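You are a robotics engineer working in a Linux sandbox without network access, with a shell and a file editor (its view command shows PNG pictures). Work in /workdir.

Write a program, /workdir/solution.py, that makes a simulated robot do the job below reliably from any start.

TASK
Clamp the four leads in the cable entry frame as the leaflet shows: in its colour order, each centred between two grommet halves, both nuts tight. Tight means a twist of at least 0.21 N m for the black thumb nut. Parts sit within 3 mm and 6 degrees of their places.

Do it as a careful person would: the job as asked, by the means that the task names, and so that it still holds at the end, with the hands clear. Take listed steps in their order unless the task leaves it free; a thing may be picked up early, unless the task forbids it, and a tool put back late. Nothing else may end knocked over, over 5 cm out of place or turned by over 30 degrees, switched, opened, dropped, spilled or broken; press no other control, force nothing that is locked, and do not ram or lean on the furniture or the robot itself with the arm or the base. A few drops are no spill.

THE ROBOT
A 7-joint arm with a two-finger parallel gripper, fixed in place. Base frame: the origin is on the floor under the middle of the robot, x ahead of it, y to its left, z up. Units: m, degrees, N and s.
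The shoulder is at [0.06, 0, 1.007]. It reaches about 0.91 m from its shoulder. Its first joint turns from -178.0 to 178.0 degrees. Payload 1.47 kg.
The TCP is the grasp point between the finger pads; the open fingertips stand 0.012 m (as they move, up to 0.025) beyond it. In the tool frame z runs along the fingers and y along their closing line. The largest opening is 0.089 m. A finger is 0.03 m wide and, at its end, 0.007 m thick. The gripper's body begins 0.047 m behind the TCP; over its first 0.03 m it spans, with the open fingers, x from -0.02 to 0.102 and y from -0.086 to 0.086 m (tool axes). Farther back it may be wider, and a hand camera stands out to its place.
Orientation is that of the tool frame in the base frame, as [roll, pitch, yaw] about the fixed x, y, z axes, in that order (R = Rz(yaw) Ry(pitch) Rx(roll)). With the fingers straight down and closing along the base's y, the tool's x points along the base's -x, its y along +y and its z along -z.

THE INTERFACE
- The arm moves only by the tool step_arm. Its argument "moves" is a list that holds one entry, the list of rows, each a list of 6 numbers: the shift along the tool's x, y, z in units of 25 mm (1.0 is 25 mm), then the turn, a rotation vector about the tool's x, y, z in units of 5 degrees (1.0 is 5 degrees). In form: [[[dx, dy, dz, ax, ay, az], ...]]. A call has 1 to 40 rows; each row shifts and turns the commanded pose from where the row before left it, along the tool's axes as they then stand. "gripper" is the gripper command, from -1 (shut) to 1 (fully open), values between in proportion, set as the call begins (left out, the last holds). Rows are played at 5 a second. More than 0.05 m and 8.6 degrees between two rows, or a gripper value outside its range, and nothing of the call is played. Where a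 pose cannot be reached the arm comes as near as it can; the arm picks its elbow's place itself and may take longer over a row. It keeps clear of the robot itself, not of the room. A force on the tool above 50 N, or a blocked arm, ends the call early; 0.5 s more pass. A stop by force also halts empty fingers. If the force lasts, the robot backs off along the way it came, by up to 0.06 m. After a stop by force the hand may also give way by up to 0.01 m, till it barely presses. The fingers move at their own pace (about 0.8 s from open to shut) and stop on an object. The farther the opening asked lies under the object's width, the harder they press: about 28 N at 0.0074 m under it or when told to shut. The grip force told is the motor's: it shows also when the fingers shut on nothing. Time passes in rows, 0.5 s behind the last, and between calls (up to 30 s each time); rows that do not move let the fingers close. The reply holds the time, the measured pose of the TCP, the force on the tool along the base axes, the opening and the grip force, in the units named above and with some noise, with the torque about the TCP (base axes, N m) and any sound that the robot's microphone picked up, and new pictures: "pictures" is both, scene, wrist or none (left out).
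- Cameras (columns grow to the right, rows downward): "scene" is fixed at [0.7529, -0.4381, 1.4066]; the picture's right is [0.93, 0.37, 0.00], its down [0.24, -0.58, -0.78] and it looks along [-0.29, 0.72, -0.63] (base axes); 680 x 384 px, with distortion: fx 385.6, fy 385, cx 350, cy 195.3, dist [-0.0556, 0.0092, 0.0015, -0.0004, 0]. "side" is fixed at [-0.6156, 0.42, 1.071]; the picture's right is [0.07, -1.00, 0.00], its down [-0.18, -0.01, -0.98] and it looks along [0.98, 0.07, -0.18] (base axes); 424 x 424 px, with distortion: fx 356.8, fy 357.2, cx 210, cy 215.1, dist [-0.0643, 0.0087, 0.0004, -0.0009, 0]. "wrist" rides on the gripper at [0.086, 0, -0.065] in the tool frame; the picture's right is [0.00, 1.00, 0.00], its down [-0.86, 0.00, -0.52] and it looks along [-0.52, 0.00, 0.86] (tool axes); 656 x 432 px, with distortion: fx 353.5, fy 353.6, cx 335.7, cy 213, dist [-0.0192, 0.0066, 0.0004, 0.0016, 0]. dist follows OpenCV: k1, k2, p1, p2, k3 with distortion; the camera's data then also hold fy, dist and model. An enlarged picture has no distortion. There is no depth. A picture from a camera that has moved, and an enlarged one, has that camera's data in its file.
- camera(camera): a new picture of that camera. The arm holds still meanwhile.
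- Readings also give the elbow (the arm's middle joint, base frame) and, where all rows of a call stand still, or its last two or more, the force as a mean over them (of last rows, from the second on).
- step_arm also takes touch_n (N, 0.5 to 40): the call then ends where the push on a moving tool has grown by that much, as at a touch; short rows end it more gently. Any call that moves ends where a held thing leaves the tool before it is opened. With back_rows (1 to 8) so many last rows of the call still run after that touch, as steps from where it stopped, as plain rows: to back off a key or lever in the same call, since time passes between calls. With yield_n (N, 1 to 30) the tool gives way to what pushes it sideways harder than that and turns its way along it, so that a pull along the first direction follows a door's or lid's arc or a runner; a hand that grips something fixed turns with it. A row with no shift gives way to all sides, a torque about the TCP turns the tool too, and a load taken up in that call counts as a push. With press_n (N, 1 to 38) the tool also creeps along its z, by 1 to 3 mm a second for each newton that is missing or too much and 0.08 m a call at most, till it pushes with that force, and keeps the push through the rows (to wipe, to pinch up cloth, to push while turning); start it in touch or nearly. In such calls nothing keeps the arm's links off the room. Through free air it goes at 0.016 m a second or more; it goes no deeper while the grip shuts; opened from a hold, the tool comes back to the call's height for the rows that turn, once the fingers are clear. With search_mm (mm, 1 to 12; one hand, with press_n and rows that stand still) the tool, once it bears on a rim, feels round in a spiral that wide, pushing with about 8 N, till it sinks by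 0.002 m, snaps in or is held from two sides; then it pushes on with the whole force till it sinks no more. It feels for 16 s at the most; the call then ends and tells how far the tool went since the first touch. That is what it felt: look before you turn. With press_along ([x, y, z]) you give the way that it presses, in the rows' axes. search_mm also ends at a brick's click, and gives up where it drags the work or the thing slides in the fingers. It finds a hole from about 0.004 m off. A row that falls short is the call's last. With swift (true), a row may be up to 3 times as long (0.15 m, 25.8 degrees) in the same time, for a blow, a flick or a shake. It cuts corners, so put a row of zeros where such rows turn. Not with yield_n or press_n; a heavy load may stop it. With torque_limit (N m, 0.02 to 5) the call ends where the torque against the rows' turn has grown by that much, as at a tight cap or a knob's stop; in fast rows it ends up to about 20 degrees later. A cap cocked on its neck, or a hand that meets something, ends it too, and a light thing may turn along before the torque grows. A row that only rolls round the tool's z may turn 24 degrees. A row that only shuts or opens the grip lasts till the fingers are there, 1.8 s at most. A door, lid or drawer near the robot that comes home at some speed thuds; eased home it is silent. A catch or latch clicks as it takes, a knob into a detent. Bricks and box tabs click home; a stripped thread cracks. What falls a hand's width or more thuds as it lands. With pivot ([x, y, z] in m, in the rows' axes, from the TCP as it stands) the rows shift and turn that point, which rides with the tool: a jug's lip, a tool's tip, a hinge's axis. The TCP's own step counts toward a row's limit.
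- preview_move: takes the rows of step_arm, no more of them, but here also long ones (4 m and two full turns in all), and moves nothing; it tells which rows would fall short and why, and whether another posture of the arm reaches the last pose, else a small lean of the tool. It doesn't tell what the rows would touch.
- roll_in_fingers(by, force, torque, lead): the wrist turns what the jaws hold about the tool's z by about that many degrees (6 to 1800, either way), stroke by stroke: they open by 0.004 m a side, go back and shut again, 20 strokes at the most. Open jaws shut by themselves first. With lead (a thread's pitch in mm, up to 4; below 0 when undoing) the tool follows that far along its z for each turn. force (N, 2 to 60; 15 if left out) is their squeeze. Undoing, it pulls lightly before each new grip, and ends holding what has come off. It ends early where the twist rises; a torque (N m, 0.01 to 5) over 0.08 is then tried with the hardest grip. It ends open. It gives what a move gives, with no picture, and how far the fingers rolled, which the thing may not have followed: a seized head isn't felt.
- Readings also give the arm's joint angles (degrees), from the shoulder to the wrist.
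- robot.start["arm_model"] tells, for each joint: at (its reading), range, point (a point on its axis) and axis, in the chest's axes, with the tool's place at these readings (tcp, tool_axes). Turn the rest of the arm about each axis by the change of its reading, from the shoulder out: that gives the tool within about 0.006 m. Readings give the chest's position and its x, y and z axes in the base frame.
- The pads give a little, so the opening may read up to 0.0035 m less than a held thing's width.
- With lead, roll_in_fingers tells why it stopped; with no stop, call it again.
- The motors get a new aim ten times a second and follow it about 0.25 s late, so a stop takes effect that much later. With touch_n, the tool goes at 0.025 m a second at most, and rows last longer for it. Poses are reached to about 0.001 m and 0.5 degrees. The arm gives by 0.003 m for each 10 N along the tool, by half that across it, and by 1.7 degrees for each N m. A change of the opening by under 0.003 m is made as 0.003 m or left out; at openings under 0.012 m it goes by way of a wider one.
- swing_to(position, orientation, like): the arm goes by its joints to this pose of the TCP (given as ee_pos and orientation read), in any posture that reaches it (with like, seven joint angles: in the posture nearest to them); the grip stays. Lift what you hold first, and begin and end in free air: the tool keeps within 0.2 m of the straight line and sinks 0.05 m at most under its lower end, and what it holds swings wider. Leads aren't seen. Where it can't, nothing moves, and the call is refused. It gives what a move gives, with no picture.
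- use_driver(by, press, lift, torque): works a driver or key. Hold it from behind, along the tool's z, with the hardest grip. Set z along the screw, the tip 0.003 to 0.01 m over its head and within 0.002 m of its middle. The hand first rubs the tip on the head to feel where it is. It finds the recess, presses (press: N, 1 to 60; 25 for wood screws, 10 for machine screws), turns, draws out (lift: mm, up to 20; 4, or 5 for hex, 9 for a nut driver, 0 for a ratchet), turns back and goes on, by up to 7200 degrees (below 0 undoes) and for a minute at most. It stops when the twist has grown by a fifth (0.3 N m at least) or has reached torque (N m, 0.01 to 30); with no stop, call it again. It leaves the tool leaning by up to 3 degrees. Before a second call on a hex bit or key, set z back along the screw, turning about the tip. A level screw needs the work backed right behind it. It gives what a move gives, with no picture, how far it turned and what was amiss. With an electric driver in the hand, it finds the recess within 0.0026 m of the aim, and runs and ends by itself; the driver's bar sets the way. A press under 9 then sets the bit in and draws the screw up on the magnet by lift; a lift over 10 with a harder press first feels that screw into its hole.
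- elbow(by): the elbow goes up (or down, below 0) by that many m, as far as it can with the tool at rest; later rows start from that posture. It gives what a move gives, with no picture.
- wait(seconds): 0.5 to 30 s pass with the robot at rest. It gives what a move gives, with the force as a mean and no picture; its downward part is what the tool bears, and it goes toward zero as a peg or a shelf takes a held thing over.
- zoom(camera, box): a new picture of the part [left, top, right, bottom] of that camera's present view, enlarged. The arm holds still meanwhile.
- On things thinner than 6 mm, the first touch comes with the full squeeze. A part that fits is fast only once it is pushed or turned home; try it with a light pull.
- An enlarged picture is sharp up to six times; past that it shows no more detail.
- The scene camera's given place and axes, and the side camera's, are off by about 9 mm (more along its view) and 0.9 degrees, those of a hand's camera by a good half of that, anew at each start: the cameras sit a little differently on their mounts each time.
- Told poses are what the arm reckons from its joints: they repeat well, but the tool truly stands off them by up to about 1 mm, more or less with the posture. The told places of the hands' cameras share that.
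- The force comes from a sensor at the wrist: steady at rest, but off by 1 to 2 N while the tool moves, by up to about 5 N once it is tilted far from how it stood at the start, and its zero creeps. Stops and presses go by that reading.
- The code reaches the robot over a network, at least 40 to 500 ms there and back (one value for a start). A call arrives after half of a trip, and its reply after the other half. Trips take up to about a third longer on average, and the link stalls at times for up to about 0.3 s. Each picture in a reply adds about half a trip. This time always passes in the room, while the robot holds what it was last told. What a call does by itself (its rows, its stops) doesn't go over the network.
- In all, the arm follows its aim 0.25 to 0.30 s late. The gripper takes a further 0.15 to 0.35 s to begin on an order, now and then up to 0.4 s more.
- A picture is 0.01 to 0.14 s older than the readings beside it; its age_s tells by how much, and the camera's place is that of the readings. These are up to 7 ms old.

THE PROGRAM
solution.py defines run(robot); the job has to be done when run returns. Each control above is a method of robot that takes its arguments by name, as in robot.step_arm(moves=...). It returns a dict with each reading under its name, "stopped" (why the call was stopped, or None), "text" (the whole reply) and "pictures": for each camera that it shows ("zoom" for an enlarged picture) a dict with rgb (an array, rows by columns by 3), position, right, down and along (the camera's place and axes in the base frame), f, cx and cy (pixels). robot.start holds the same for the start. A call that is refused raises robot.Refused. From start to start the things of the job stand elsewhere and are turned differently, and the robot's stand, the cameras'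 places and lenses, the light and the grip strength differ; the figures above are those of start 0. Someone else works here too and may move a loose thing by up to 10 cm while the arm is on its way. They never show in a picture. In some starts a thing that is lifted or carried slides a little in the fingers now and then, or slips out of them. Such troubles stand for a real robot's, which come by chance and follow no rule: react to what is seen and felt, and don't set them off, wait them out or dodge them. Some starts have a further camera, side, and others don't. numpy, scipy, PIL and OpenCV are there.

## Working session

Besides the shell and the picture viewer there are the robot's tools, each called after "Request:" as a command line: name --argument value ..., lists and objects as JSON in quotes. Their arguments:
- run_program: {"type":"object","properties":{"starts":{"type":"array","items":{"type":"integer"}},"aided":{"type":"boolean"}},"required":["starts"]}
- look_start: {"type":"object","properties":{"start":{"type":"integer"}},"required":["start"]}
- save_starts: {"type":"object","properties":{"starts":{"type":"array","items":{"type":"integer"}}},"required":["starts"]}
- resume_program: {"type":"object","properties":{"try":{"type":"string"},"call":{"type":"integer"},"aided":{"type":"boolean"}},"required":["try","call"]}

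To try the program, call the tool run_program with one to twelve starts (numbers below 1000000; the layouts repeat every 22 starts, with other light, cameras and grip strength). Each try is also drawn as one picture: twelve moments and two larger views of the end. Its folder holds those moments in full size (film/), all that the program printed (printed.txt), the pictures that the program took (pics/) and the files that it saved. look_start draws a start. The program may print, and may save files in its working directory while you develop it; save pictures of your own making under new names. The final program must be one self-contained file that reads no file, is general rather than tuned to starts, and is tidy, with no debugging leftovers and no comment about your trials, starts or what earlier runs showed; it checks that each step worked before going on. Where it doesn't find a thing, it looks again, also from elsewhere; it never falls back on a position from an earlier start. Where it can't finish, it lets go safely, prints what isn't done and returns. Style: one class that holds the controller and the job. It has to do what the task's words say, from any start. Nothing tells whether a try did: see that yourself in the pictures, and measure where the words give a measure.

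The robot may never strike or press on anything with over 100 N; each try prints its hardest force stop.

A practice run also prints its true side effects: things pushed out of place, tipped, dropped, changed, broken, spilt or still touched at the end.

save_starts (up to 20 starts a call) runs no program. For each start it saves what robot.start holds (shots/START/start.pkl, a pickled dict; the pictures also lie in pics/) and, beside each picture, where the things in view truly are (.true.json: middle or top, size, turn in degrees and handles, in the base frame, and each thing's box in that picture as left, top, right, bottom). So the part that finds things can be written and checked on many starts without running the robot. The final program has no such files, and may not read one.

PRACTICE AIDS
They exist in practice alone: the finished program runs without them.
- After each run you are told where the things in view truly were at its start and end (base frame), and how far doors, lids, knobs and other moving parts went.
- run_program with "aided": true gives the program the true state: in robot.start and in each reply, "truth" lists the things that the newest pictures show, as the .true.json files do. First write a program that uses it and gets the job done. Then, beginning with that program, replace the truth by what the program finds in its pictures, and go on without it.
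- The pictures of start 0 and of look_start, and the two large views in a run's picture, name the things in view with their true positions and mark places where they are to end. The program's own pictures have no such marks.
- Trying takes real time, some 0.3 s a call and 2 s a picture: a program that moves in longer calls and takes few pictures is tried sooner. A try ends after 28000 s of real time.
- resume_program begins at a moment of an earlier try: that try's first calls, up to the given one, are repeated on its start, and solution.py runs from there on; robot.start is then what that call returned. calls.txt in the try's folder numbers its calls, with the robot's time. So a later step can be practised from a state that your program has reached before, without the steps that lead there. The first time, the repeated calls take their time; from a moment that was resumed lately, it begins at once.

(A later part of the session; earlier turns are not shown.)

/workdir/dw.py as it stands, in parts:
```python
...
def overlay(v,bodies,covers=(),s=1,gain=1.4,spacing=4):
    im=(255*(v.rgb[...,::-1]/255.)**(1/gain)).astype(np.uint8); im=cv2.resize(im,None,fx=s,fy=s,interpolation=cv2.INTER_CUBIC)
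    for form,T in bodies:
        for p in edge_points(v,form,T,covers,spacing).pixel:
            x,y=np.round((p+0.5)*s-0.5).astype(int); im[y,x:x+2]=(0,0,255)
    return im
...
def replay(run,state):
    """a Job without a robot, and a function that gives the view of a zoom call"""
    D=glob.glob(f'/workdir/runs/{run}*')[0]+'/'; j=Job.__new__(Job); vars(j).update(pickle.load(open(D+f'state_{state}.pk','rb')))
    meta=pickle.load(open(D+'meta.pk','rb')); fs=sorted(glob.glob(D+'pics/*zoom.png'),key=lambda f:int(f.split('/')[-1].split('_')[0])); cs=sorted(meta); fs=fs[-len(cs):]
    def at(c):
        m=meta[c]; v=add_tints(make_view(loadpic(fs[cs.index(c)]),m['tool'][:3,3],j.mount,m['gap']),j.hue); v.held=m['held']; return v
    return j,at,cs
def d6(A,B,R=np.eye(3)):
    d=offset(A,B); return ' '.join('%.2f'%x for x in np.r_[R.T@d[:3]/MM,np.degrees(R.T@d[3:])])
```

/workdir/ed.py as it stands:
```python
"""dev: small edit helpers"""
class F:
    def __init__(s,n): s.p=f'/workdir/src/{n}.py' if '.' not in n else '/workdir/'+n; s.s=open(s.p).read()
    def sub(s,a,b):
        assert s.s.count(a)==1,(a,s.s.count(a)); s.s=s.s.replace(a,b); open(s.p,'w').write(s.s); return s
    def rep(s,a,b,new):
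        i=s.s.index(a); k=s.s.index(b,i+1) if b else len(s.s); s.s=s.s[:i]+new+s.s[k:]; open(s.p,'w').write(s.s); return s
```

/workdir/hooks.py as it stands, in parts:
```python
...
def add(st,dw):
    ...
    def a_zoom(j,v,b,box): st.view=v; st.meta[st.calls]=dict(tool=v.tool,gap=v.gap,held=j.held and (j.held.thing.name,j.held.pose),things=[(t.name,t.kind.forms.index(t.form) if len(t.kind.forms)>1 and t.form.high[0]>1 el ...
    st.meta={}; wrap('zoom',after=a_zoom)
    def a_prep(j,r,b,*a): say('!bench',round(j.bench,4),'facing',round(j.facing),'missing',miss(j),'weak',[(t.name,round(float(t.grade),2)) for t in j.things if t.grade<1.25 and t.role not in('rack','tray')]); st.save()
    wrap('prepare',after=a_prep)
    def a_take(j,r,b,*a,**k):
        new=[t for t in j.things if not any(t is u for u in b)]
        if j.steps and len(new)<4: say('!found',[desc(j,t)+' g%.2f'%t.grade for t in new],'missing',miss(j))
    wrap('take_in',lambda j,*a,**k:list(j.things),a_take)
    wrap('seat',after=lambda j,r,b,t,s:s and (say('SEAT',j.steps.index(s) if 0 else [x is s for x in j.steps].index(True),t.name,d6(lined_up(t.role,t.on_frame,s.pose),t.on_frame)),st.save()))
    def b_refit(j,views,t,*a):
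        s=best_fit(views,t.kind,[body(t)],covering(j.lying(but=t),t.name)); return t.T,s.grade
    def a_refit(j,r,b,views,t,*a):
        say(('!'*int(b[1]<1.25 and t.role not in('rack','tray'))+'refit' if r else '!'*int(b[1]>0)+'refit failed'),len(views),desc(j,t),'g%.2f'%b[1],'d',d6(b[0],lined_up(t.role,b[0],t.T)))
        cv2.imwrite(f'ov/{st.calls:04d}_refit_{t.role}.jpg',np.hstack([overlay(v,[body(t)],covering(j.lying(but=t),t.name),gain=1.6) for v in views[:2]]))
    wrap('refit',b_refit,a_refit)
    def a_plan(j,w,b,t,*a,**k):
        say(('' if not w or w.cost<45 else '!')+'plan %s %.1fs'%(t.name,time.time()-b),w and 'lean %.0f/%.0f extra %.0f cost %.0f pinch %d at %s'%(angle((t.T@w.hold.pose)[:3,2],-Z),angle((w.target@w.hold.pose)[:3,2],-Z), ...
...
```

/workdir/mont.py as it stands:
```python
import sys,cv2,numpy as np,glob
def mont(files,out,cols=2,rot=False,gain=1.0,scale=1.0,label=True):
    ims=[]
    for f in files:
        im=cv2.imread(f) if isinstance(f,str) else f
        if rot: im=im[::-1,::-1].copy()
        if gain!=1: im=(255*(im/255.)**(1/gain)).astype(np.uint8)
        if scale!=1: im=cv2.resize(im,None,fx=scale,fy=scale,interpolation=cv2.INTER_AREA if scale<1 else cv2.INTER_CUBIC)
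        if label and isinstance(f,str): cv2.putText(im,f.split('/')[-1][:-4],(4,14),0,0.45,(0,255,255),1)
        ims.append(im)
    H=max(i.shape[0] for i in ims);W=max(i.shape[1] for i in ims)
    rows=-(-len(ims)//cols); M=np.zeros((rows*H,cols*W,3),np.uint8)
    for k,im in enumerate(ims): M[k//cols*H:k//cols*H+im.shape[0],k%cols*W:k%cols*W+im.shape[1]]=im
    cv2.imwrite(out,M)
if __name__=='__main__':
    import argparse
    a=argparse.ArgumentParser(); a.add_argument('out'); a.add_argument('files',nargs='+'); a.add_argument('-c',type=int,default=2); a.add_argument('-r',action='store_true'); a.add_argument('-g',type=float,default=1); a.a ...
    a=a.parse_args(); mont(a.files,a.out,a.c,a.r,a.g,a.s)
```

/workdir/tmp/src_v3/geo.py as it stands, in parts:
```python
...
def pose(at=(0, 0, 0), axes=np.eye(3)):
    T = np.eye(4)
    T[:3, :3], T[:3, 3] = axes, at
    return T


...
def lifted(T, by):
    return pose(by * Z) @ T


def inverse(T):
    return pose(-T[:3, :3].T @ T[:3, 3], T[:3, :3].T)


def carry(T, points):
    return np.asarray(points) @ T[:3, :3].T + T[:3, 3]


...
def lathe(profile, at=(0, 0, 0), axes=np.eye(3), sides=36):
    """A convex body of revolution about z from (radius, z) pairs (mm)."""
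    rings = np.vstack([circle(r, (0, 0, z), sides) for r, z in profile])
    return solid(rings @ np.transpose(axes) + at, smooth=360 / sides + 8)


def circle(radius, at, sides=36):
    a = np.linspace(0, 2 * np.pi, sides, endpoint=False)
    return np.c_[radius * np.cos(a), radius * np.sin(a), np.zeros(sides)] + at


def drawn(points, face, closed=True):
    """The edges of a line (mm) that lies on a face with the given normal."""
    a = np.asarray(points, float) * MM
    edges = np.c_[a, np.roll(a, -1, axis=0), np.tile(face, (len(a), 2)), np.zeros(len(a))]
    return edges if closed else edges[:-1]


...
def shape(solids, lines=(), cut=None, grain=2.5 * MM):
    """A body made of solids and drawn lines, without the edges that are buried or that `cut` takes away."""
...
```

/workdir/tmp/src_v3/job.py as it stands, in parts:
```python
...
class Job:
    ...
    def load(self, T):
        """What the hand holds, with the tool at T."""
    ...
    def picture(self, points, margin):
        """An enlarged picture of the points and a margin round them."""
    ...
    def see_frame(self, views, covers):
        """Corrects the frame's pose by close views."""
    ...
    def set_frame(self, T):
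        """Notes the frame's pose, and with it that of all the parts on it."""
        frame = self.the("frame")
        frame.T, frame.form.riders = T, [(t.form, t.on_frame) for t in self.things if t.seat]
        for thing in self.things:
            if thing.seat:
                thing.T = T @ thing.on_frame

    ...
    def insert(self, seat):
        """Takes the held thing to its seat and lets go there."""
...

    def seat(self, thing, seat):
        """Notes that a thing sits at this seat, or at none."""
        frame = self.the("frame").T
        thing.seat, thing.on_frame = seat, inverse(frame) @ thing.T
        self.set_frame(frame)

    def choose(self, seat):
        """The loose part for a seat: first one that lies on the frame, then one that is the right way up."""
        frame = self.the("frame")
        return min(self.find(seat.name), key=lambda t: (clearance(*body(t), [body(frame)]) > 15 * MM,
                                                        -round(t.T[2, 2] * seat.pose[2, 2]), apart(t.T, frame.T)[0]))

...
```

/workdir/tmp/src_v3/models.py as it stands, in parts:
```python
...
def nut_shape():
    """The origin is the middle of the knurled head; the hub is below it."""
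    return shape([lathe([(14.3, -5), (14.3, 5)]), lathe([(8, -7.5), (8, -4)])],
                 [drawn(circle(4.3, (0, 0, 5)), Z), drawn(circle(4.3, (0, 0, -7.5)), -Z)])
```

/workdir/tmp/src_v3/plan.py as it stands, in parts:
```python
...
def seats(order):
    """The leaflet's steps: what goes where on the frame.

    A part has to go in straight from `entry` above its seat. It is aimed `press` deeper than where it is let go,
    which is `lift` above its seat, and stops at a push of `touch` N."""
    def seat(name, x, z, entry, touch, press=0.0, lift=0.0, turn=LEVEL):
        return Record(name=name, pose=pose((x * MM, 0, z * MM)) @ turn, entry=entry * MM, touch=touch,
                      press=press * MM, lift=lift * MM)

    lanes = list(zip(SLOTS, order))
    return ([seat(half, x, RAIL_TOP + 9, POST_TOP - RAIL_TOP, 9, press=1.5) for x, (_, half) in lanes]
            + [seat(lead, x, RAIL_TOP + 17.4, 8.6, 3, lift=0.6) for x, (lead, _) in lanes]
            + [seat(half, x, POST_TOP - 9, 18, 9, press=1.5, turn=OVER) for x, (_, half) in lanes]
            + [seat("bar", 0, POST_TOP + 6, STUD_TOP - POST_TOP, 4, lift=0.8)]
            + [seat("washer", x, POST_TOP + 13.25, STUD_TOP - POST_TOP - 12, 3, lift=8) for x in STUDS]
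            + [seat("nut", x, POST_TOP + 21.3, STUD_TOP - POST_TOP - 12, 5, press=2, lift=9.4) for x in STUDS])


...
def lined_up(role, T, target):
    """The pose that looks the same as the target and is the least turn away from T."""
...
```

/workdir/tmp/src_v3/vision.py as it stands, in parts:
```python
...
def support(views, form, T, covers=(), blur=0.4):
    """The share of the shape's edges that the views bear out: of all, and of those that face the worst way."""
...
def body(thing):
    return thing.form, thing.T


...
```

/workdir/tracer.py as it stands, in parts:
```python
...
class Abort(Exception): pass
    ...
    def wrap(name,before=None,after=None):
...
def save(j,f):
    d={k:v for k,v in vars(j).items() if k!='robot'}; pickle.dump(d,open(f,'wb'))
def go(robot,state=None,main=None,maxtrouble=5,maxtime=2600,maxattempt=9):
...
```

```bash
cd /workdir && ./lg 038 200; tail -40 runs/038_start22/log.txt | cut -c1-200
```

```text
== 038_start22
c45 bench 0.7401 facing 49 missing [] weak []
c75 SEAT 0 blue half -0.05 0.11 -0.29 0.09 -0.10 -0.31
c107 SEAT 1 black half 0.58 0.18 -0.10 0.08 0.22 -0.04
c139 SEAT 2 blue half 0.13 -0.03 -0.30 0.07 0.12 0.29
c169 SEAT 3 black half 0.53 -0.02 -0.22 0.15 -0.22 -0.11
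c201 SEAT 4 orange lead -0.36 0.67 -1.13 -0.21 0.00 -0.23
c233 SEAT 5 yellow lead 0.05 -0.41 1.70 -1.30 -0.00 0.20
c240 plan green lead 0.1s lean 30/32 extra 12 cost 104 pinch 0 at [  0.  -67.6   3. ]
c265 SEAT 6 green lead 0.15 -0.85 0.13 -0.47 -0.00 0.45
c285 load lead 1.43 -0.29 -1.94 -0.08 0.39 -0.33 s0.62 w0.50 gap 15.7
c304 SEAT 7 white lead 0.27 0.99 -0.49 -0.03 0.00 -0.13
c340 SEAT 8 blue half 0.80 -0.23 -0.06 -0.04 -0.22 -0.02
c374 SEAT 9 black half 0.64 0.13 -0.15 -0.11 -0.17 0.12
c408 SEAT 10 blue half 0.62 -0.12 0.07 0.02 -0.34 0.10
c440 SEAT 11 black half -0.04 0.07 -0.29 -0.03 -0.28 -0.14
c453 drag
c496 SEAT 12 bar 0.87 -0.17 1.50 -2.19 -0.92 0.15
c533 SEAT 13 washer -0.04 -0.16 -0.37 -0.42 -0.09 -0.00
c572 refit 2 washer r72 a52 z69.1 t23 g-0.00 d -0.25 0.38 -0.08 -19.62 11.92 0.00
c572 drag
c572 TROUBLE drag no way to take the washer
c587 drag
c587 TROUBLE drag no way to take the washer
c590 survey 3
c623 found [] missing ['washer']
c629 survey 0
c656 found ['washer r58 a41 z17.2 t58 g1.22'] missing []
c662 refit failed 2 washer r58 a41 z17.2 t58 g1.06 d 0.00 0.00 0.00 0.00 0.00 0.00
c668 found [] missing ['washer']
c668 TROUBLE inspect the washer is not where it was
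c677 found [] missing ['washer']
c677 survey 4
c704 found ['washer r72 a52 z70.2 t10 g1.25'] missing []
c716 plan washer 4.5s lean 4/8 extra 12 cost 89 pinch 1 at [2.9 0.8 0.4]
c716 perch
c716 plan washer 4.7s lean 4/8 extra 12 cost 89 pinch 1 at [2.9 0.8 0.4]
c775 TROUBLE pick the washer cannot be pinched
c792 SEAT 14 washer -0.63 0.46 0.40 -0.87 3.07 -0.00
c823 frame d 0.69 2.45 0.61 -0.00 -0.02 -2.07 z 0.09 s0.45 w0.38
c829 SEAT 15 nut -0.03 0.06 9.54 0.72 -0.48 0.00
c835 plan nut 0.6s lean 16/16 extra 12 cost 59 pinch 0 at [ 3.8 -6.7 -2.5]
c860 SEAT 16 nut 0.03 0.02 9.85 -0.43 -0.77 0.00
c880 SEAT 16 nut -0.06 0.04 2.06 0.78 0.06 -0.00
c880 TROUBLE tighten the nut is not tight
c907 SEAT 16 nut -0.02 0.08 1.92 0.51 0.08 -0.00
c924 SEAT 15 nut -0.03 -0.02 1.80 -0.08 -0.76 0.00
c939 SEAT 16 nut -0.02 0.05 2.14 0.35 -0.56 -0.00
c939 TROUBLE tighten the nut is not tight
c964 SEAT 16 nut -0.01 0.09 2.01 0.53 -0.28 -0.00
c964 TROUBLE tighten the nut is not tight
c991 SEAT 16 nut -0.03 0.01 2.16 0.61 -0.38 -0.00
c991 TROUBLE tighten the nut is not tight
c907 t1596 SEAT 16 nut -0.02 0.08 1.92 0.51 0.08 -0.00
c907 t1596 tighten
c912 t1601 frame d 0.01 -0.29 -0.07 0.04 0.06 -0.30 z 0.15 s0.67 w0.49
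c915 t1672 roll 1090.0 7 [0.4627, 0.3723, 0.8455] 175.2 [-0.14, -0.03, 0.01]
c916 t1735 roll 900.0 6 [0.4619, 0.3723, 0.8428] 174.9 [-0.12, 0.01, 0.0]
c917 t1760 STOP roll_in_fingers the twist at the wrist rose to the torque asked for
c917 t1760 roll 133.0 3 [0.462, 0.3723, 0.8426] 122.0 [-0.11, -0.04, 0.01]
c924 t1770 frame d -0.23 0.41 0.19 -0.05 -0.10 0.24 z 0.34 s0.68 w0.67
c924 t1770 refit 2 nut r55 a43 z79.3 t1 g1.63 d -0.14 -0.38 1.82 0.81 -0.32 -0.00
c924 t1770 SEAT 15 nut -0.03 -0.02 1.80 -0.08 -0.76 0.00
c924 t1770 tighten
c929 t1778 frame d -0.17 0.10 -0.22 0.04 0.06 -0.01 z 0.12 s0.62 w0.55
c932 t1795 STOP roll_in_fingers the twist at the wrist rose to the torque asked for
c932 t1795 roll 1.0 2 [0.5087, 0.5681, 0.8404] 10.8 [-0.1, -0.03, 0.0]
c939 t1802 frame d 0.08 -0.11 0.01 -0.02 -0.01 0.01 z 0.12 s0.65 w0.63
c939 t1802 refit 2 nut r72 a52 z79.6 t1 g1.56 d 0.03 0.04 2.16 0.63 0.20 0.00
c939 t1802 SEAT 16 nut -0.02 0.05 2.14 0.35 -0.56 -0.00
c939 t1802 !TROUBLE tighten the nut is not tight
c939 t1802 !recover 1
c942 t1807 review 1
c948 t1814 find_frame d 0.13 -0.09 -0.02 0.02 0.05 0.00
c948 t1814 tighten
c953 t1821 frame d -0.14 0.45 -0.20 -0.01 -0.05 -0.01 z -0.09 s0.61 w0.53
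c957 t1839 STOP roll_in_fingers the twist at the wrist rose to the torque asked for
c957 t1839 roll 1.0 2 [0.5088, 0.5682, 0.8411] 12.9 [-0.14, 0.03, 0.0]
c964 t1846 frame d 0.07 -0.27 0.31 -0.02 -0.01 0.02 z 0.22 s0.63 w0.62
c964 t1846 refit 2 nut r72 a52 z79.6 t1 g1.57 d 0.13 0.02 2.34 0.40 0.43 0.00
c964 t1846 SEAT 16 nut -0.01 0.09 2.01 0.53 -0.28 -0.00
c964 t1846 !TROUBLE tighten the nut is not tight
c964 t1846 !recover 2
c967 t1852 review 2
c973 t1858 find_frame d -0.08 -0.24 0.16 -0.00 -0.01 -0.06
c973 t1858 tighten
c978 t1866 frame d -0.08 0.12 -0.38 0.02 0.03 0.03 z 0.00 s0.61 w0.54
c984 t1888 STOP roll_in_fingers the twist at the wrist rose to the torque asked for
c984 t1888 roll 1.0 2 [0.5084, 0.5684, 0.8408] 12.3 [-0.1, -0.02, -0.01]
c991 t1896 frame d 0.02 -0.01 0.05 -0.02 -0.01 0.00 z 0.05 s0.62 w0.59
c991 t1896 refit 2 nut r72 a52 z79.6 t1 g1.51 d -0.04 -0.02 2.23 0.52 0.48 0.00
c991 t1896 SEAT 16 nut -0.03 0.01 2.16 0.61 -0.38 -0.00
c991 t1896 !TROUBLE tighten the nut is not tight
```

View /workdir/runs/038_start22/film.png

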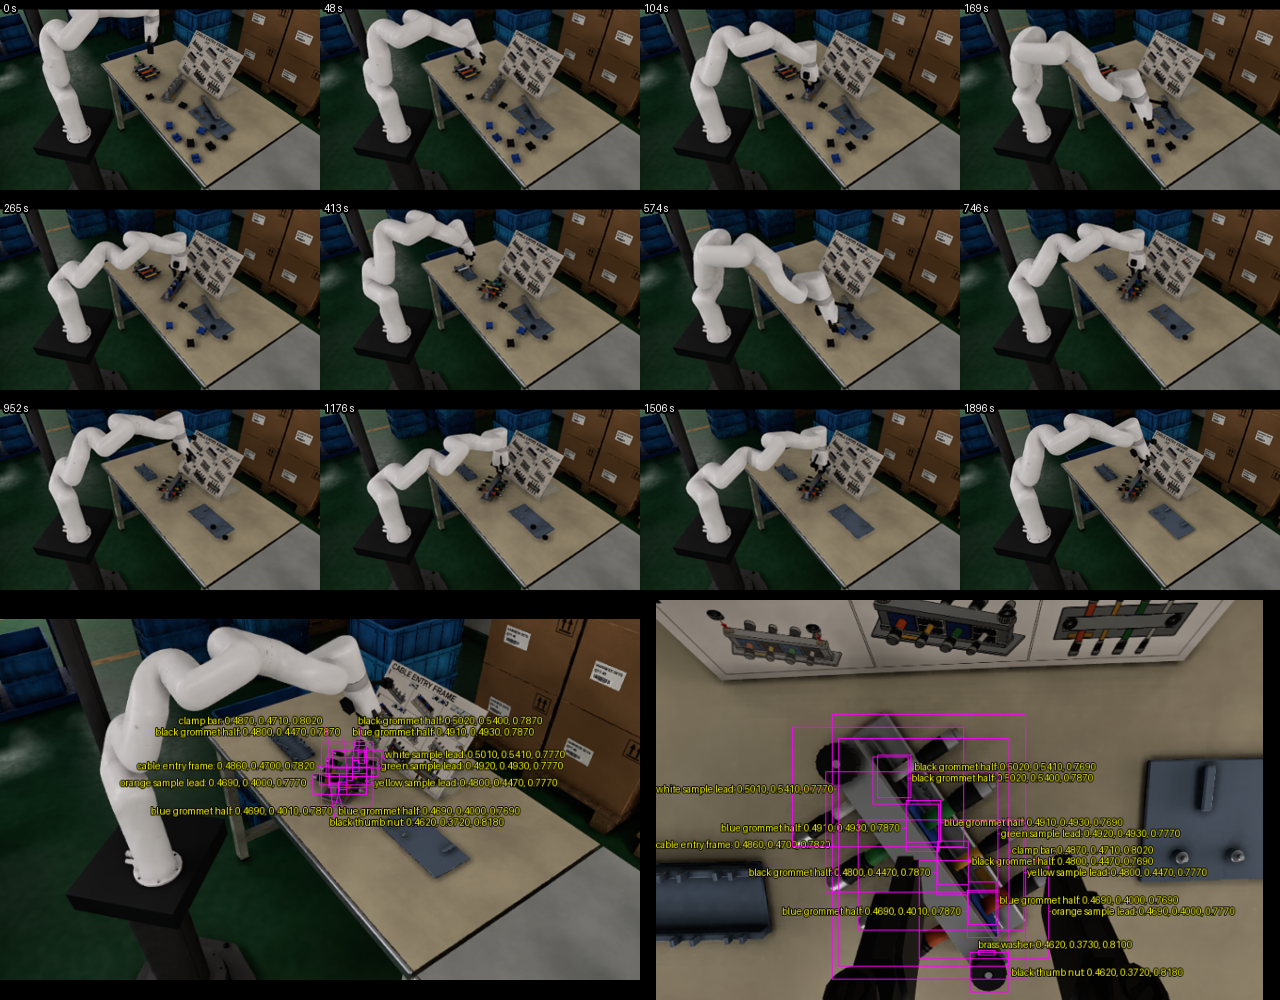

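```bash
cd /workdir && awk '{split($1,a,"c"); if (a[2]>=441 && a[2]<=600) print}' runs/038_start22/log.txt | cut -c1-170; ls runs/038_start22/ov | awk -F_ '$1>=550 && $1<=800' | tr '\n' ' '
```

```text
c447 t672 find_frame d 0.03 -0.60 -0.00 -0.07 -0.04 -0.02
c447 t672 refit 2 orange lead r57 a44 z35.6 t0 g1.52 d 0.69 -0.42 -0.71 0.06 0.25 0.10
c447 t672 refit 2 green lead r66 a49 z35.8 t0 g1.54 d -0.70 0.04 -1.99 0.10 0.44 0.00
c447 t672 refit 2 yellow lead r61 a47 z35.9 t0 g1.53 d -0.62 0.02 -3.34 0.32 1.31 -0.21
c447 t672 refit 2 white lead r70 a51 z36.1 t0 g1.47 d 0.02 0.26 -1.13 0.02 0.10 0.05
c453 t681 refit 2 tray r72 a20 z-0.3 t0 g1.48 d -0.29 -0.15 -0.33 0.07 0.03 -0.33
c453 t681 refit 2 bar r74 a27 z21.6 t13 g1.41 d -3.30 5.94 1.49 -6.01 -0.90 -1.44
c453 t681 plan bar 0.7s None
c453 t681 !lay_ready
c453 t681 !drag
c461 t701    press z 25.5 [-0.1, -0.1, 2.3] moved [  0.6  -0.2 -18.1]
c462 t704    press z 22.3 [1.9, 0.1, 5.2] moved [-38.4   0.5  -3. ]
c470 t714 refit 2 tray r72 a20 z-0.3 t0 g1.41 d 0.22 0.06 0.02 -0.05 -0.03 0.25
c470 t714 refit 2 washer r67 a21 z16.1 t1 g1.51 d -0.45 -0.00 0.48 4.90 -4.31 0.13
c470 t714 refit 2 washer r65 a26 z16.2 t1 g1.52 d -0.10 -0.39 2.50 0.98 10.65 0.17
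c470 t714 refit 2 bar r72 a28 z19.3 t6 g1.37 d 9.08 -0.86 -2.30 5.54 -12.83 0.51
c470 t714 plan bar 0.0s lean 6/0 extra 12 cost 21 pinch 0 at [28.  0. -5.]
c479 t732 picked d -0.05 0.07 0.01 -0.00 -0.00 -0.00 gap 29.9
c483 t738 load bar -0.17 0.13 1.02 -0.66 0.10 -0.14 s0.62 w0.55 gap 29.9
c483 t738 frame d -0.43 -0.13 -0.17 0.07 0.06 0.23 z 0.04 s0.60 w0.57
c486 t741 load bar -0.05 0.14 -0.31 -0.22 -0.23 -0.08 s0.62 w0.53 gap 29.9
c486 t741 frame d 0.25 0.15 0.09 -0.02 0.01 0.06 z 0.13 s0.57 w0.55
c492 t754 release at [ 0.5 -0.3 63.3] F [ 0.2 -0.1  0.5] M [ 15. -58.  -4.]
c496 t758 frame d -0.01 0.37 0.25 0.04 0.04 -0.31 z 0.38 s0.61 w0.52
c496 t758 refit 1 bar r64 a48 z63.9 t2 g1.61 d 0.06 0.92 1.75 0.36 -2.30 -0.16
c496 t758 SEAT 12 bar 0.87 -0.17 1.50 -2.19 -0.92 0.15
c503 t764 refit 2 tray r72 a20 z-0.6 t0 g1.56 d -1.03 -0.68 -0.36 -0.00 -0.04 -0.09
c503 t764 refit 2 washer r65 a26 z16.1 t0 g1.52 d -0.26 -0.10 -0.15 -1.02 -0.56 -0.00
c503 t764 plan washer 0.0s lean 0/0 extra 12 cost 4 pinch 0 at [ 0.   0.  -7.8]
c512 t782 picked d 0.14 -0.19 0.00 -0.03 0.00 -0.00 gap 19.1
c516 t789 load washer -0.47 0.08 1.01 -0.34 -0.15 -0.09 s0.74 w0.68 gap 19.1
c516 t789 frame d 0.38 -0.46 0.18 -0.01 -0.01 -0.18 z 0.55 s0.65 w0.57
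c519 t792 load washer 0.09 -0.00 -0.08 -0.03 0.05 -0.10 s0.74 w0.70 gap 19.1
c519 t792 frame d -0.37 -0.36 -0.61 -0.02 0.03 -0.16 z -0.06 s0.62 w0.55
c524 t800 STOP step_arm stopped in row 4: touch
c524 t800    at [-100.8    0.1   84.2] F [-0.8  0.1  0.3] M [ 29. -58.  -0.]
c529 t807 release at [-101.5    0.2   77.1] F [ 0.1 -0.2  0.3] M [ 28.  29. -20.]
c533 t812 frame d 0.12 0.70 0.53 0.00 -0.05 0.36 z 0.47 s0.66 w0.60
c533 t812 refit 1 washer r55 a43 z69.3 t0 g1.65 d 0.10 -0.00 0.07 0.04 -0.44 -0.00
c533 t812 SEAT 13 washer -0.04 -0.16 -0.37 -0.42 -0.09 -0.00
c540 t820 refit 2 tray r72 a20 z-0.4 t0 g1.53 d 0.16 0.30 0.24 -0.02 0.10 -0.04
c540 t820 refit 2 washer r67 a21 z16.1 t0 g1.52 d -0.10 -0.15 0.00 0.32 0.74 -0.00
c540 t820 plan washer 8.2s lean 8/8 extra 12 cost 29 pinch 0 at [-4.   0.  -3.1]
c549 t844 picked d -0.30 -0.15 -0.15 0.11 -0.02 0.00 gap 20.9
c553 t850 load washer -0.65 0.04 0.44 0.31 -0.53 -0.07 s0.71 w0.69 gap 20.9
c553 t850 frame d 0.02 0.27 -0.57 -0.00 -0.01 0.01 z -0.10 s0.66 w0.59
c556 t853 load washer 0.14 -0.03 -0.08 0.03 0.42 -0.16 s0.71 w0.67 gap 20.9
c556 t853 frame d -0.14 -0.14 -0.00 0.01 0.04 0.01 z -0.10 s0.67 w0.61
c561 t861 release at [101.   -0.3  77.2] F [ 0.1 -0.2  0.2] M [26. 39. 10.]
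c565 t865 frame d -0.05 -0.13 0.01 -0.05 -0.08 -0.04 z -0.09 s0.67 w0.67
c565 t865 refit failed 1 washer r72 a52 z69.2 t0 g0.00 d 0.00 0.00 0.00 0.00 0.00 0.00
c572 t872 frame d 0.31 0.08 0.33 -0.02 0.03 0.05 z 0.24 s0.69 w0.68
c572 t872 !refit 2 washer r72 a52 z69.1 t23 g-0.00 d -0.25 0.38 -0.08 -19.62 11.92 0.00
c572 t872 plan washer 10.1s None
c572 t872 !lay_ready
c572 t872 !drag
c572 t872 !TROUBLE drag no way to take the washer
c572 t872 !recover 2
c575 t907 review 2
c581 t914 find_frame d -0.24 -0.40 0.43 0.05 -0.02 -0.04
c587 t921 frame d 0.41 0.15 -0.77 0.01 -0.01 0.06 z -0.10 s0.68 w0.68
c587 t921 refit 2 washer r72 a52 z66.1 t26 g1.48 d 0.58 -1.10 -3.03 -2.11 1.52 -0.09
c587 t921 plan washer 8.7s None
c587 t921 !lay_ready
c587 t921 !drag
c587 t921 !TROUBLE drag no way to take the washer
c587 t921 !recover 3
c590 t954 !survey 3
0553_frame.jpg 0556_frame.jpg 0565_refit_washer.jpg 0572_refit_washer.jpg 0587_refit_washer.jpg 0662_refit_washer.jpg 0716_refit_washer.jpg 0792_refit_washer.jpg 0798_refit_nut.jpg 0798_refit_tray.jpg 
```

```bash
cd /workdir && cat > tmp/a.py <<'EOF'
from dw import *
D='runs/038_start22/ov/'
ims=[cv2.imread(D+f) for f in ('0565_refit_washer.jpg','0572_refit_washer.jpg','0587_refit_washer.jpg','0792_refit_washer.jpg')]
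ims=[np.pad(i,((0,0),(0,1312-i.shape[1]),(0,0))) for i in ims]
cv2.imwrite('tmp/m.jpg',np.vstack(ims[:3]))
EOF
./py tmp/a.py
```

```text
(no output)
```

View /workdir/tmp/m.jpg

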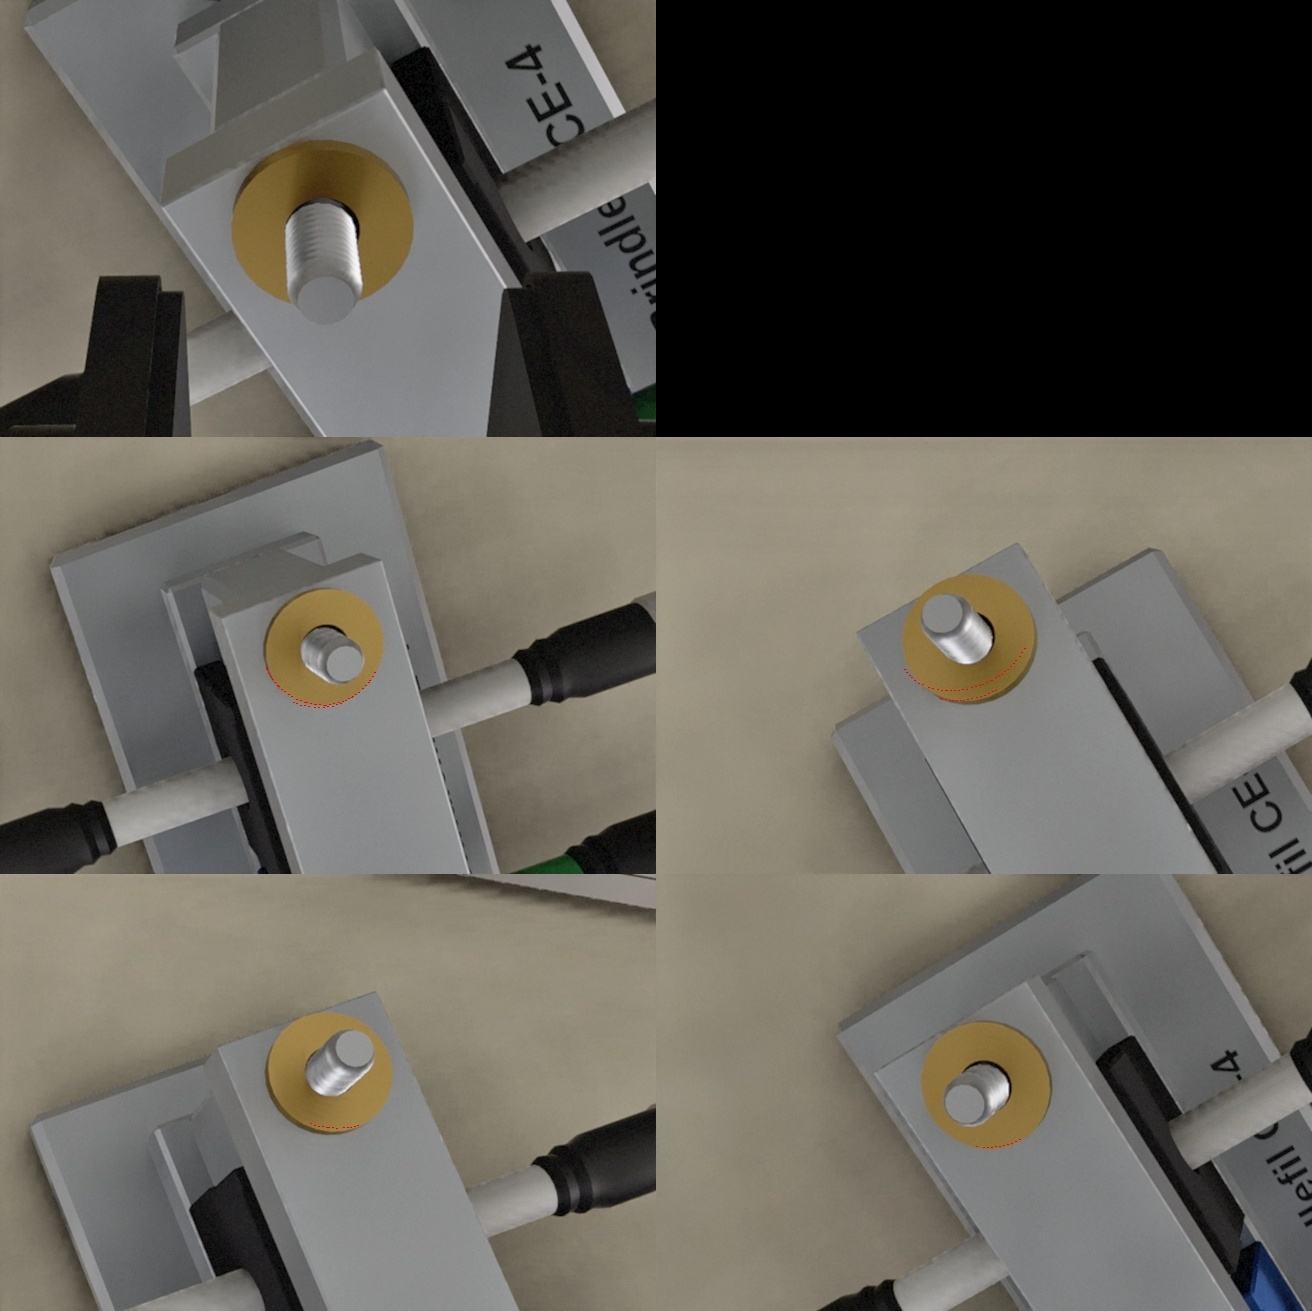

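```bash
cd /workdir && grep -h -E 'refit . nut|refit . tray' runs/03[3-8]*/log.txt | grep -B1 nut | cut -c1-110 | head -30; awk '{split($1,a,"c"); if (a[2]>=792 && a[2]<=882) print}' runs/038_start22/log.txt | cut -c1-170
```

```text
c486 t736 refit 2 tray r65 a12 z-1.3 t0 g1.53 d 0.53 0.43 -0.45 -0.01 0.05 -0.05
c486 t736 refit 2 nut r73 a4 z11.3 t11 g1.51 d 0.09 -0.32 -1.88 -10.54 2.96 0.00
c486 t736 refit 2 nut r65 a8 z14.2 t1 g1.56 d -0.01 -0.51 0.84 0.67 -1.06 -0.01
--
c584 t883 refit 2 tray r65 a12 z-0.5 t0 g1.54 d -0.56 0.05 0.64 -0.00 -0.12 -0.08
c628 t948 refit 2 nut r65 a8 z11.4 t0 g1.27 d 0.03 0.08 -2.77 -0.04 -0.76 -0.00
c702 t1049 refit 1 nut r44 a28 z85.9 t1 g1.64 d -0.71 -0.72 0.33 -0.02 -0.73 0.00
c708 t1058 refit 2 tray r65 a12 z-0.6 t0 g1.49 d 0.32 -0.04 -0.19 -0.07 0.02 -0.22
c708 t1058 !refit 2 nut r73 a4 z11.3 t0 g1.22 d -0.14 0.15 0.02 10.35 -2.52 -0.07
c758 t1130 refit 1 nut r61 a40 z85.6 t1 g1.57 d -0.25 -0.58 0.18 0.42 -0.77 -0.00
c766 t1140 refit 2 nut r61 a40 z85.6 t2 g1.50 d 0.57 0.86 0.06 -2.15 0.56 -0.02
c766 t1140 refit 2 nut r44 a27 z85.4 t1 g1.43 d 0.95 0.05 0.47 1.49 0.71 0.02
c385 t594 refit 2 nut r58 a15 z13.1 t1 g1.35 d 0.81 -0.86 -1.89 -2.34 -4.26 0.04
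--
c701 t1079 refit 2 tray r58 a24 z-1.4 t0 g1.59 d -1.09 -1.17 -0.97 -0.04 0.05 -0.21
c733 t1124 refit 2 nut r61 a21 z12.4 t1 g1.26 d 0.36 -0.47 -1.95 -1.88 1.77 0.05
c779 t1190 refit 1 nut r46 a60 z85.9 t1 g1.70 d -0.43 -0.95 0.12 0.50 -0.17 -0.00
c785 t1197 refit 2 nut r58 a15 z12.4 t0 g1.33 d 0.46 -0.90 -3.06 0.37 -2.23 -0.01
c837 t1275 refit 1 nut r66 a63 z85.5 t0 g1.71 d -0.51 -0.60 -0.14 0.50 -0.06 0.00
c845 t1285 refit 2 nut r66 a63 z87.0 t2 g1.48 d 0.77 0.30 1.47 -1.36 -1.29 -0.01
c845 t1285 refit 2 nut r46 a60 z86.9 t3 g1.42 d 0.52 -0.63 1.47 -0.89 3.33 0.02
c381 t572 refit 2 nut r71 a15 z15.4 t2 g1.57 d -0.42 -0.74 1.53 -3.26 -0.47 -0.08
--
c540 t820 refit 2 tray r72 a20 z-0.4 t0 g1.53 d 0.16 0.30 0.24 -0.02 0.10 -0.04
c798 t1277 refit 2 nut r71 a15 z15.0 t1 g1.60 d 0.10 -0.49 0.43 -2.23 2.96 0.04
c823 t1314 refit 1 nut r55 a43 z86.9 t1 g1.64 d -0.28 -0.29 0.68 0.66 -0.23 -0.00
c829 t1320 refit 2 nut r55 a43 z86.9 t1 g1.60 d 0.46 0.29 0.01 0.02 0.77 0.01
c835 t1327 refit 2 nut r77 a9 z8.6 t0 g1.53 d 0.58 -0.70 -0.51 -0.66 -2.97 -0.02
c860 t1363 refit 1 nut r72 a52 z87.2 t1 g1.52 d -0.19 -0.01 0.86 0.68 -0.60 -0.00
c880 t1549 refit 2 nut r72 a52 z79.8 t1 g1.54 d -0.05 0.05 2.47 0.11 0.75 0.00
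c792 t1271 frame d 0.37 0.09 -1.17 0.08 -0.00 0.05 z -0.29 s0.64 w0.60
c792 t1271 refit 2 washer r72 a52 z69.6 t3 g1.53 d -0.90 1.37 -0.93 -12.29 -0.89 0.02
c792 t1271 SEAT 14 washer -0.63 0.46 0.40 -0.87 3.07 -0.00
c798 t1277 refit failed 2 tray r72 a20 z0.4 t0 g0.00 d 0.00 0.00 0.00 0.00 0.00 0.00
c798 t1277 refit 2 nut r71 a15 z15.0 t1 g1.60 d 0.10 -0.49 0.43 -2.23 2.96 0.04
c798 t1277 plan nut 0.1s lean 1/0 extra 12 cost 20 pinch 0 at [ 0.  0. -6.]
c807 t1294 picked d -0.40 0.24 -0.67 -0.77 -0.50 -0.00 gap 28.7
c811 t1299 load nut -0.24 0.00 0.28 0.02 0.32 -0.66 s0.69 w0.60 gap 28.7
c811 t1299 frame d -0.26 -0.54 0.85 0.01 0.10 -0.30 z 0.56 s0.64 w0.53
c814 t1302 load nut -0.12 0.03 0.12 -0.05 -0.11 -0.02 s0.67 w0.58 gap 28.7
c814 t1302 frame d 0.05 -0.91 -1.08 -0.00 0.03 -0.68 z -0.52 s0.63 w0.55
c819 t1310 STOP step_arm stopped in row 6: touch
c819 t1310    at [-101.9    0.3   86.7] F [ 0.3 -0.3  0.7] M [88. 88. 10.]
c819 t1310 release at [-101.9    0.3   86.7] F [ 0.3 -0.3  0.7] M [88. 88. 10.]
c823 t1314 !frame d 0.69 2.45 0.61 -0.00 -0.02 -2.07 z 0.09 s0.45 w0.38
c823 t1314 refit 1 nut r55 a43 z86.9 t1 g1.64 d -0.28 -0.29 0.68 0.66 -0.23 -0.00
c829 t1320 frame d -0.52 -0.96 0.03 -0.03 -0.03 3.09 z 0.12 s0.68 w0.64
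c829 t1320 refit 2 nut r55 a43 z86.9 t1 g1.60 d 0.46 0.29 0.01 0.02 0.77 0.01
c829 t1320 SEAT 15 nut -0.03 0.06 9.54 0.72 -0.48 0.00
c835 t1327 refit failed 2 tray r72 a20 z0.4 t0 g0.00 d 0.00 0.00 0.00 0.00 0.00 0.00
c835 t1327 refit 2 nut r77 a9 z8.6 t0 g1.53 d 0.58 -0.70 -0.51 -0.66 -2.97 -0.02
c835 t1327 !plan nut 0.6s lean 16/16 extra 12 cost 59 pinch 0 at [ 3.8 -6.7 -2.5]
c844 t1344 picked d -0.39 -0.02 -0.44 -0.47 0.01 -0.00 gap 29.9
c848 t1348 load nut 0.08 -0.02 0.18 -0.57 -0.32 0.30 s0.57 w0.52 gap 29.9
c848 t1348 frame d -0.16 0.21 -0.30 0.04 0.03 -0.01 z -0.18 s0.63 w0.55
c851 t1351 load nut 0.07 0.01 -0.05 -0.22 0.46 0.63 s0.59 w0.55 gap 29.9
c851 t1351 frame d 0.12 -0.07 -0.26 0.00 -0.03 -0.00 z -0.44 s0.65 w0.57
c856 t1359 STOP step_arm stopped in row 5: touch
c856 t1359    at [100.6   0.5  86.9] F [0.7 0.5 0.2] M [-97.  76.  -9.]
c856 t1359 release at [100.6   0.5  86.9] F [0.7 0.5 0.2] M [-97.  76.  -9.]
c860 t1363 frame d -0.03 0.14 0.36 0.00 -0.03 0.02 z -0.08 s0.69 w0.62
c860 t1363 refit 1 nut r72 a52 z87.2 t1 g1.52 d -0.19 -0.01 0.86 0.68 -0.60 -0.00
c860 t1363 SEAT 16 nut 0.03 0.02 9.85 -0.43 -0.77 0.00
c860 t1363 tighten
c865 t1369 frame d -0.05 -0.11 -0.01 0.00 0.02 0.03 z -0.09 s0.62 w0.54
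c871 t1443 roll 1060.0 7 [0.5081, 0.5679, 0.8482] 156.6 [-0.18, 0.0, 0.0]
c872 t1506 roll 900.0 6 [0.5083, 0.5676, 0.8451] 157.3 [-0.13, -0.04, 0.0]
c873 t1540 STOP roll_in_fingers the twist at the wrist rose to the torque asked for
c873 t1540 roll 183.0 4 [0.5085, 0.5681, 0.8448] 10.7 [-0.17, 0.0, 0.0]
c880 t1549 frame d 0.10 -0.12 0.40 -0.03 -0.00 0.06 z 0.32 s0.61 w0.57
c880 t1549 refit 2 nut r72 a52 z79.8 t1 g1.54 d -0.05 0.05 2.47 0.11 0.75 0.00
c880 t1549 SEAT 16 nut -0.06 0.04 2.06 0.78 0.06 -0.00
c880 t1549 !TROUBLE tighten the nut is not tight
c880 t1549 !recover 1
```

```bash
cd /workdir && cat > tmp/e.py <<'EOF'
from ed import F
F('models').sub("lathe([(8, -7.5), (8, -4)])],","lathe([(8, -9), (8, -4)])],").sub("drawn(circle(4.3, (0, 0, -7.5)), -Z)","drawn(circle(4.3, (0, 0, -9)), -Z)")
F('plan').sub('''seat("nut", x, POST_TOP + 21.3, STUD_TOP - POST_TOP - 12, 5, press=2, lift=9.4)''','''seat("nut", x, POST_TOP + 23.4, STUD_TOP - POST_TOP - 14, 5, press=2, lift=7.4)''')
F('job').rep('''    def seat(self, thing, seat):''','''    def choose(''','''    def seat(self, thing, seat):
        """Notes that a thing sits at this seat, which then tells its pose but for a nut's height, or at none."""
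        frame = self.the("frame").T
        thing.seat, seen = seat, inverse(frame) @ thing.T
        if seat:
            rise = (seen[2, 3] - seat.pose[2, 3]) * (thing.role == "nut")
            thing.on_frame = lined_up(thing.role, seen, lifted(seat.pose, rise))
        self.set_frame(frame)

''')
F('hooks.py').sub("""wrap('seat',after=lambda j,r,b,t,s:s and (say('SEAT',j.steps.index(s) if 0 else [x is s for x in j.steps].index(True),t.name,d6(lined_up(t.role,t.on_frame,s.pose),t.on_frame)),st.save()))""",
"""wrap('seat',lambda j,t,s:inverse(j.the('frame').T)@t.T,lambda j,r,b,t,s:s and (say('SEAT',[x is s for x in j.steps].index(True),t.name,d6(lined_up(t.role,b,s.pose),b)),st.save()))""")
EOF
./py tmp/e.py; cat > tmp/a.py <<'EOF'
from dw import *
j,at,cs=replay('038',792)
print([c for c in cs if 805<c<832])
j2,_,_=replay('038',829)
v=at(823); F=j2.the('frame'); T0=F.T
nut=[t for t in j2.things if t.role=='nut' and t.seat][0]
for snap in (0,1):
    if snap:
        for t in j2.things:
            if t.seat and t is not nut: j2.seat(t,t.seat)
    j2.set_frame(T0)
    print('true',support([v],F.form,T0,[body(nut)]))
    T=fit([v],F.form,T0,(3,3,1,.05,.05,2),FINER,[body(nut)]); print(d6(T0,T),support([v],F.form,T,[body(nut)]))
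    j2.see_frame([v],[body(nut)]); print(d6(T0,F.T),support([v],F.form,F.T,[body(nut)]))
    j2.set_frame(T0)
cv2.imwrite('tmp/m.jpg',overlay(v,[body(F)],[body(nut)],s=2))
EOF
./py tmp/a.py
```

```text
[811, 814, 823, 826, 829]
true (np.float64(0.46414512776643396), np.float64(6.251872353146837e-10))
0.13 -0.03 0.37 -0.01 0.00 -0.29 (np.float64(0.5185797916288506), np.float64(0.15798246879276906))
-2.05 0.86 -0.09 -0.02 0.04 -2.43 (np.float64(0.4318408574184523), np.float64(0.36723933337712233))
true (np.float64(0.4510681988920201), np.float64(5.925783752580571e-10))
-0.31 0.03 0.32 -0.01 0.00 -0.21 (np.float64(0.48421847093201514), np.float64(0.1889525330787939))
-0.65 0.84 0.09 -0.02 0.04 -3.14 (np.float64(0.4349345643962038), np.float64(0.37326007589363225))
```

View /workdir/tmp/m.jpg

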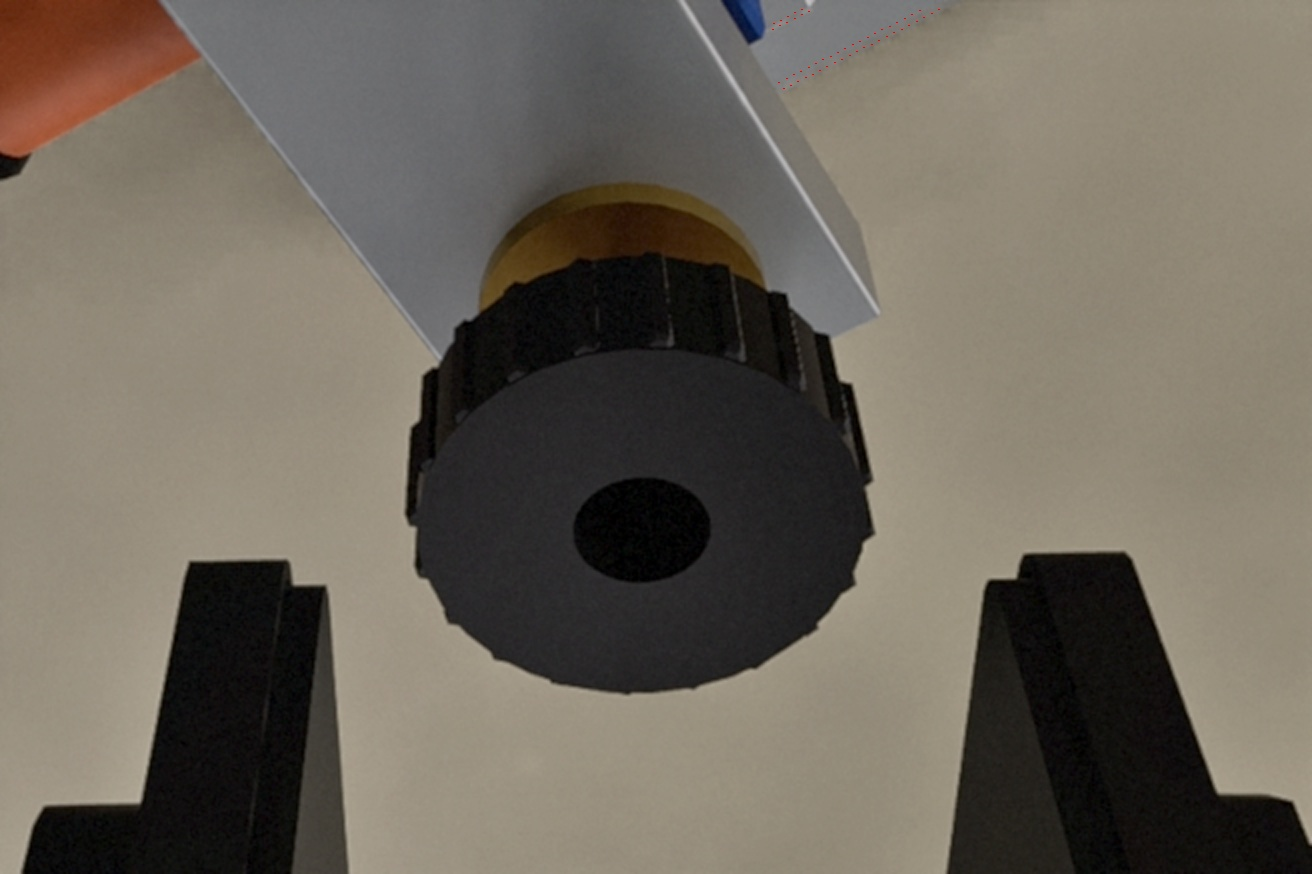

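```bash
cd /workdir && cat > tmp/e.py <<'EOF'
from ed import F
j=F('job')
j.sub('''    def camera_at(self, eye, tilt):''','''    def frame_picture(self, *bodies):
        """An enlarged picture of the bodies with the frame under them, down to its foot."""
        points = np.vstack([carry(T, form.corners) for form, T in bodies])
        return self.picture(np.vstack([points, np.c_[points[:, :2], np.full(len(points), self.bench)]]), 28 * MM)

    def camera_at(self, eye, tilt):''')
j.sub('''            places = (self.tool @ self.held.pose, frame.T @ target)
            view = self.picture(np.vstack([carry(T, thing.form.corners) for T in places]), 30 * MM)
''','''            view = self.frame_picture(*self.load(self.tool), (thing.form, frame.T @ target))
''')
j.sub('''self.see_frame([self.picture(carry(nut.T, nut.form.corners), 45 * MM)], [])''','''self.see_frame([self.frame_picture(body(nut))], [])''')
j.sub('''        view = self.picture(carry(thing.T, thing.form.corners), 25 * MM)
        self.see_frame([view], [body(thing)])''','''        view = self.frame_picture(body(thing))
        self.see_frame([view], [body(thing)])''')
EOF
./py tmp/e.py; grep -h 'frame d' runs/03[2-8]*/log.txt | grep -v find_frame | sed -E 's/.* w//' | sort -n | awk '{a[NR]=$1} END{print NR, a[1],a[3],a[6],a[int(NR*.05)],a[int(NR*.2)],a[int(NR*.5)]}'
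cat > solution.py <<'EOF'
import sys; sys.path.insert(0,'/workdir')
import tracer
def run(robot):
    tracer.go(robot,main=tracer.loose,maxtrouble=6,maxtime=2200,maxattempt=7)
EOF
nproc; uptime
```

```text
286 0.38 0.49 0.53 0.55 0.60 0.64
2
 17:23:47 up 13:49,  0 users,  load average: 0.12, 0.05, 0.01
```

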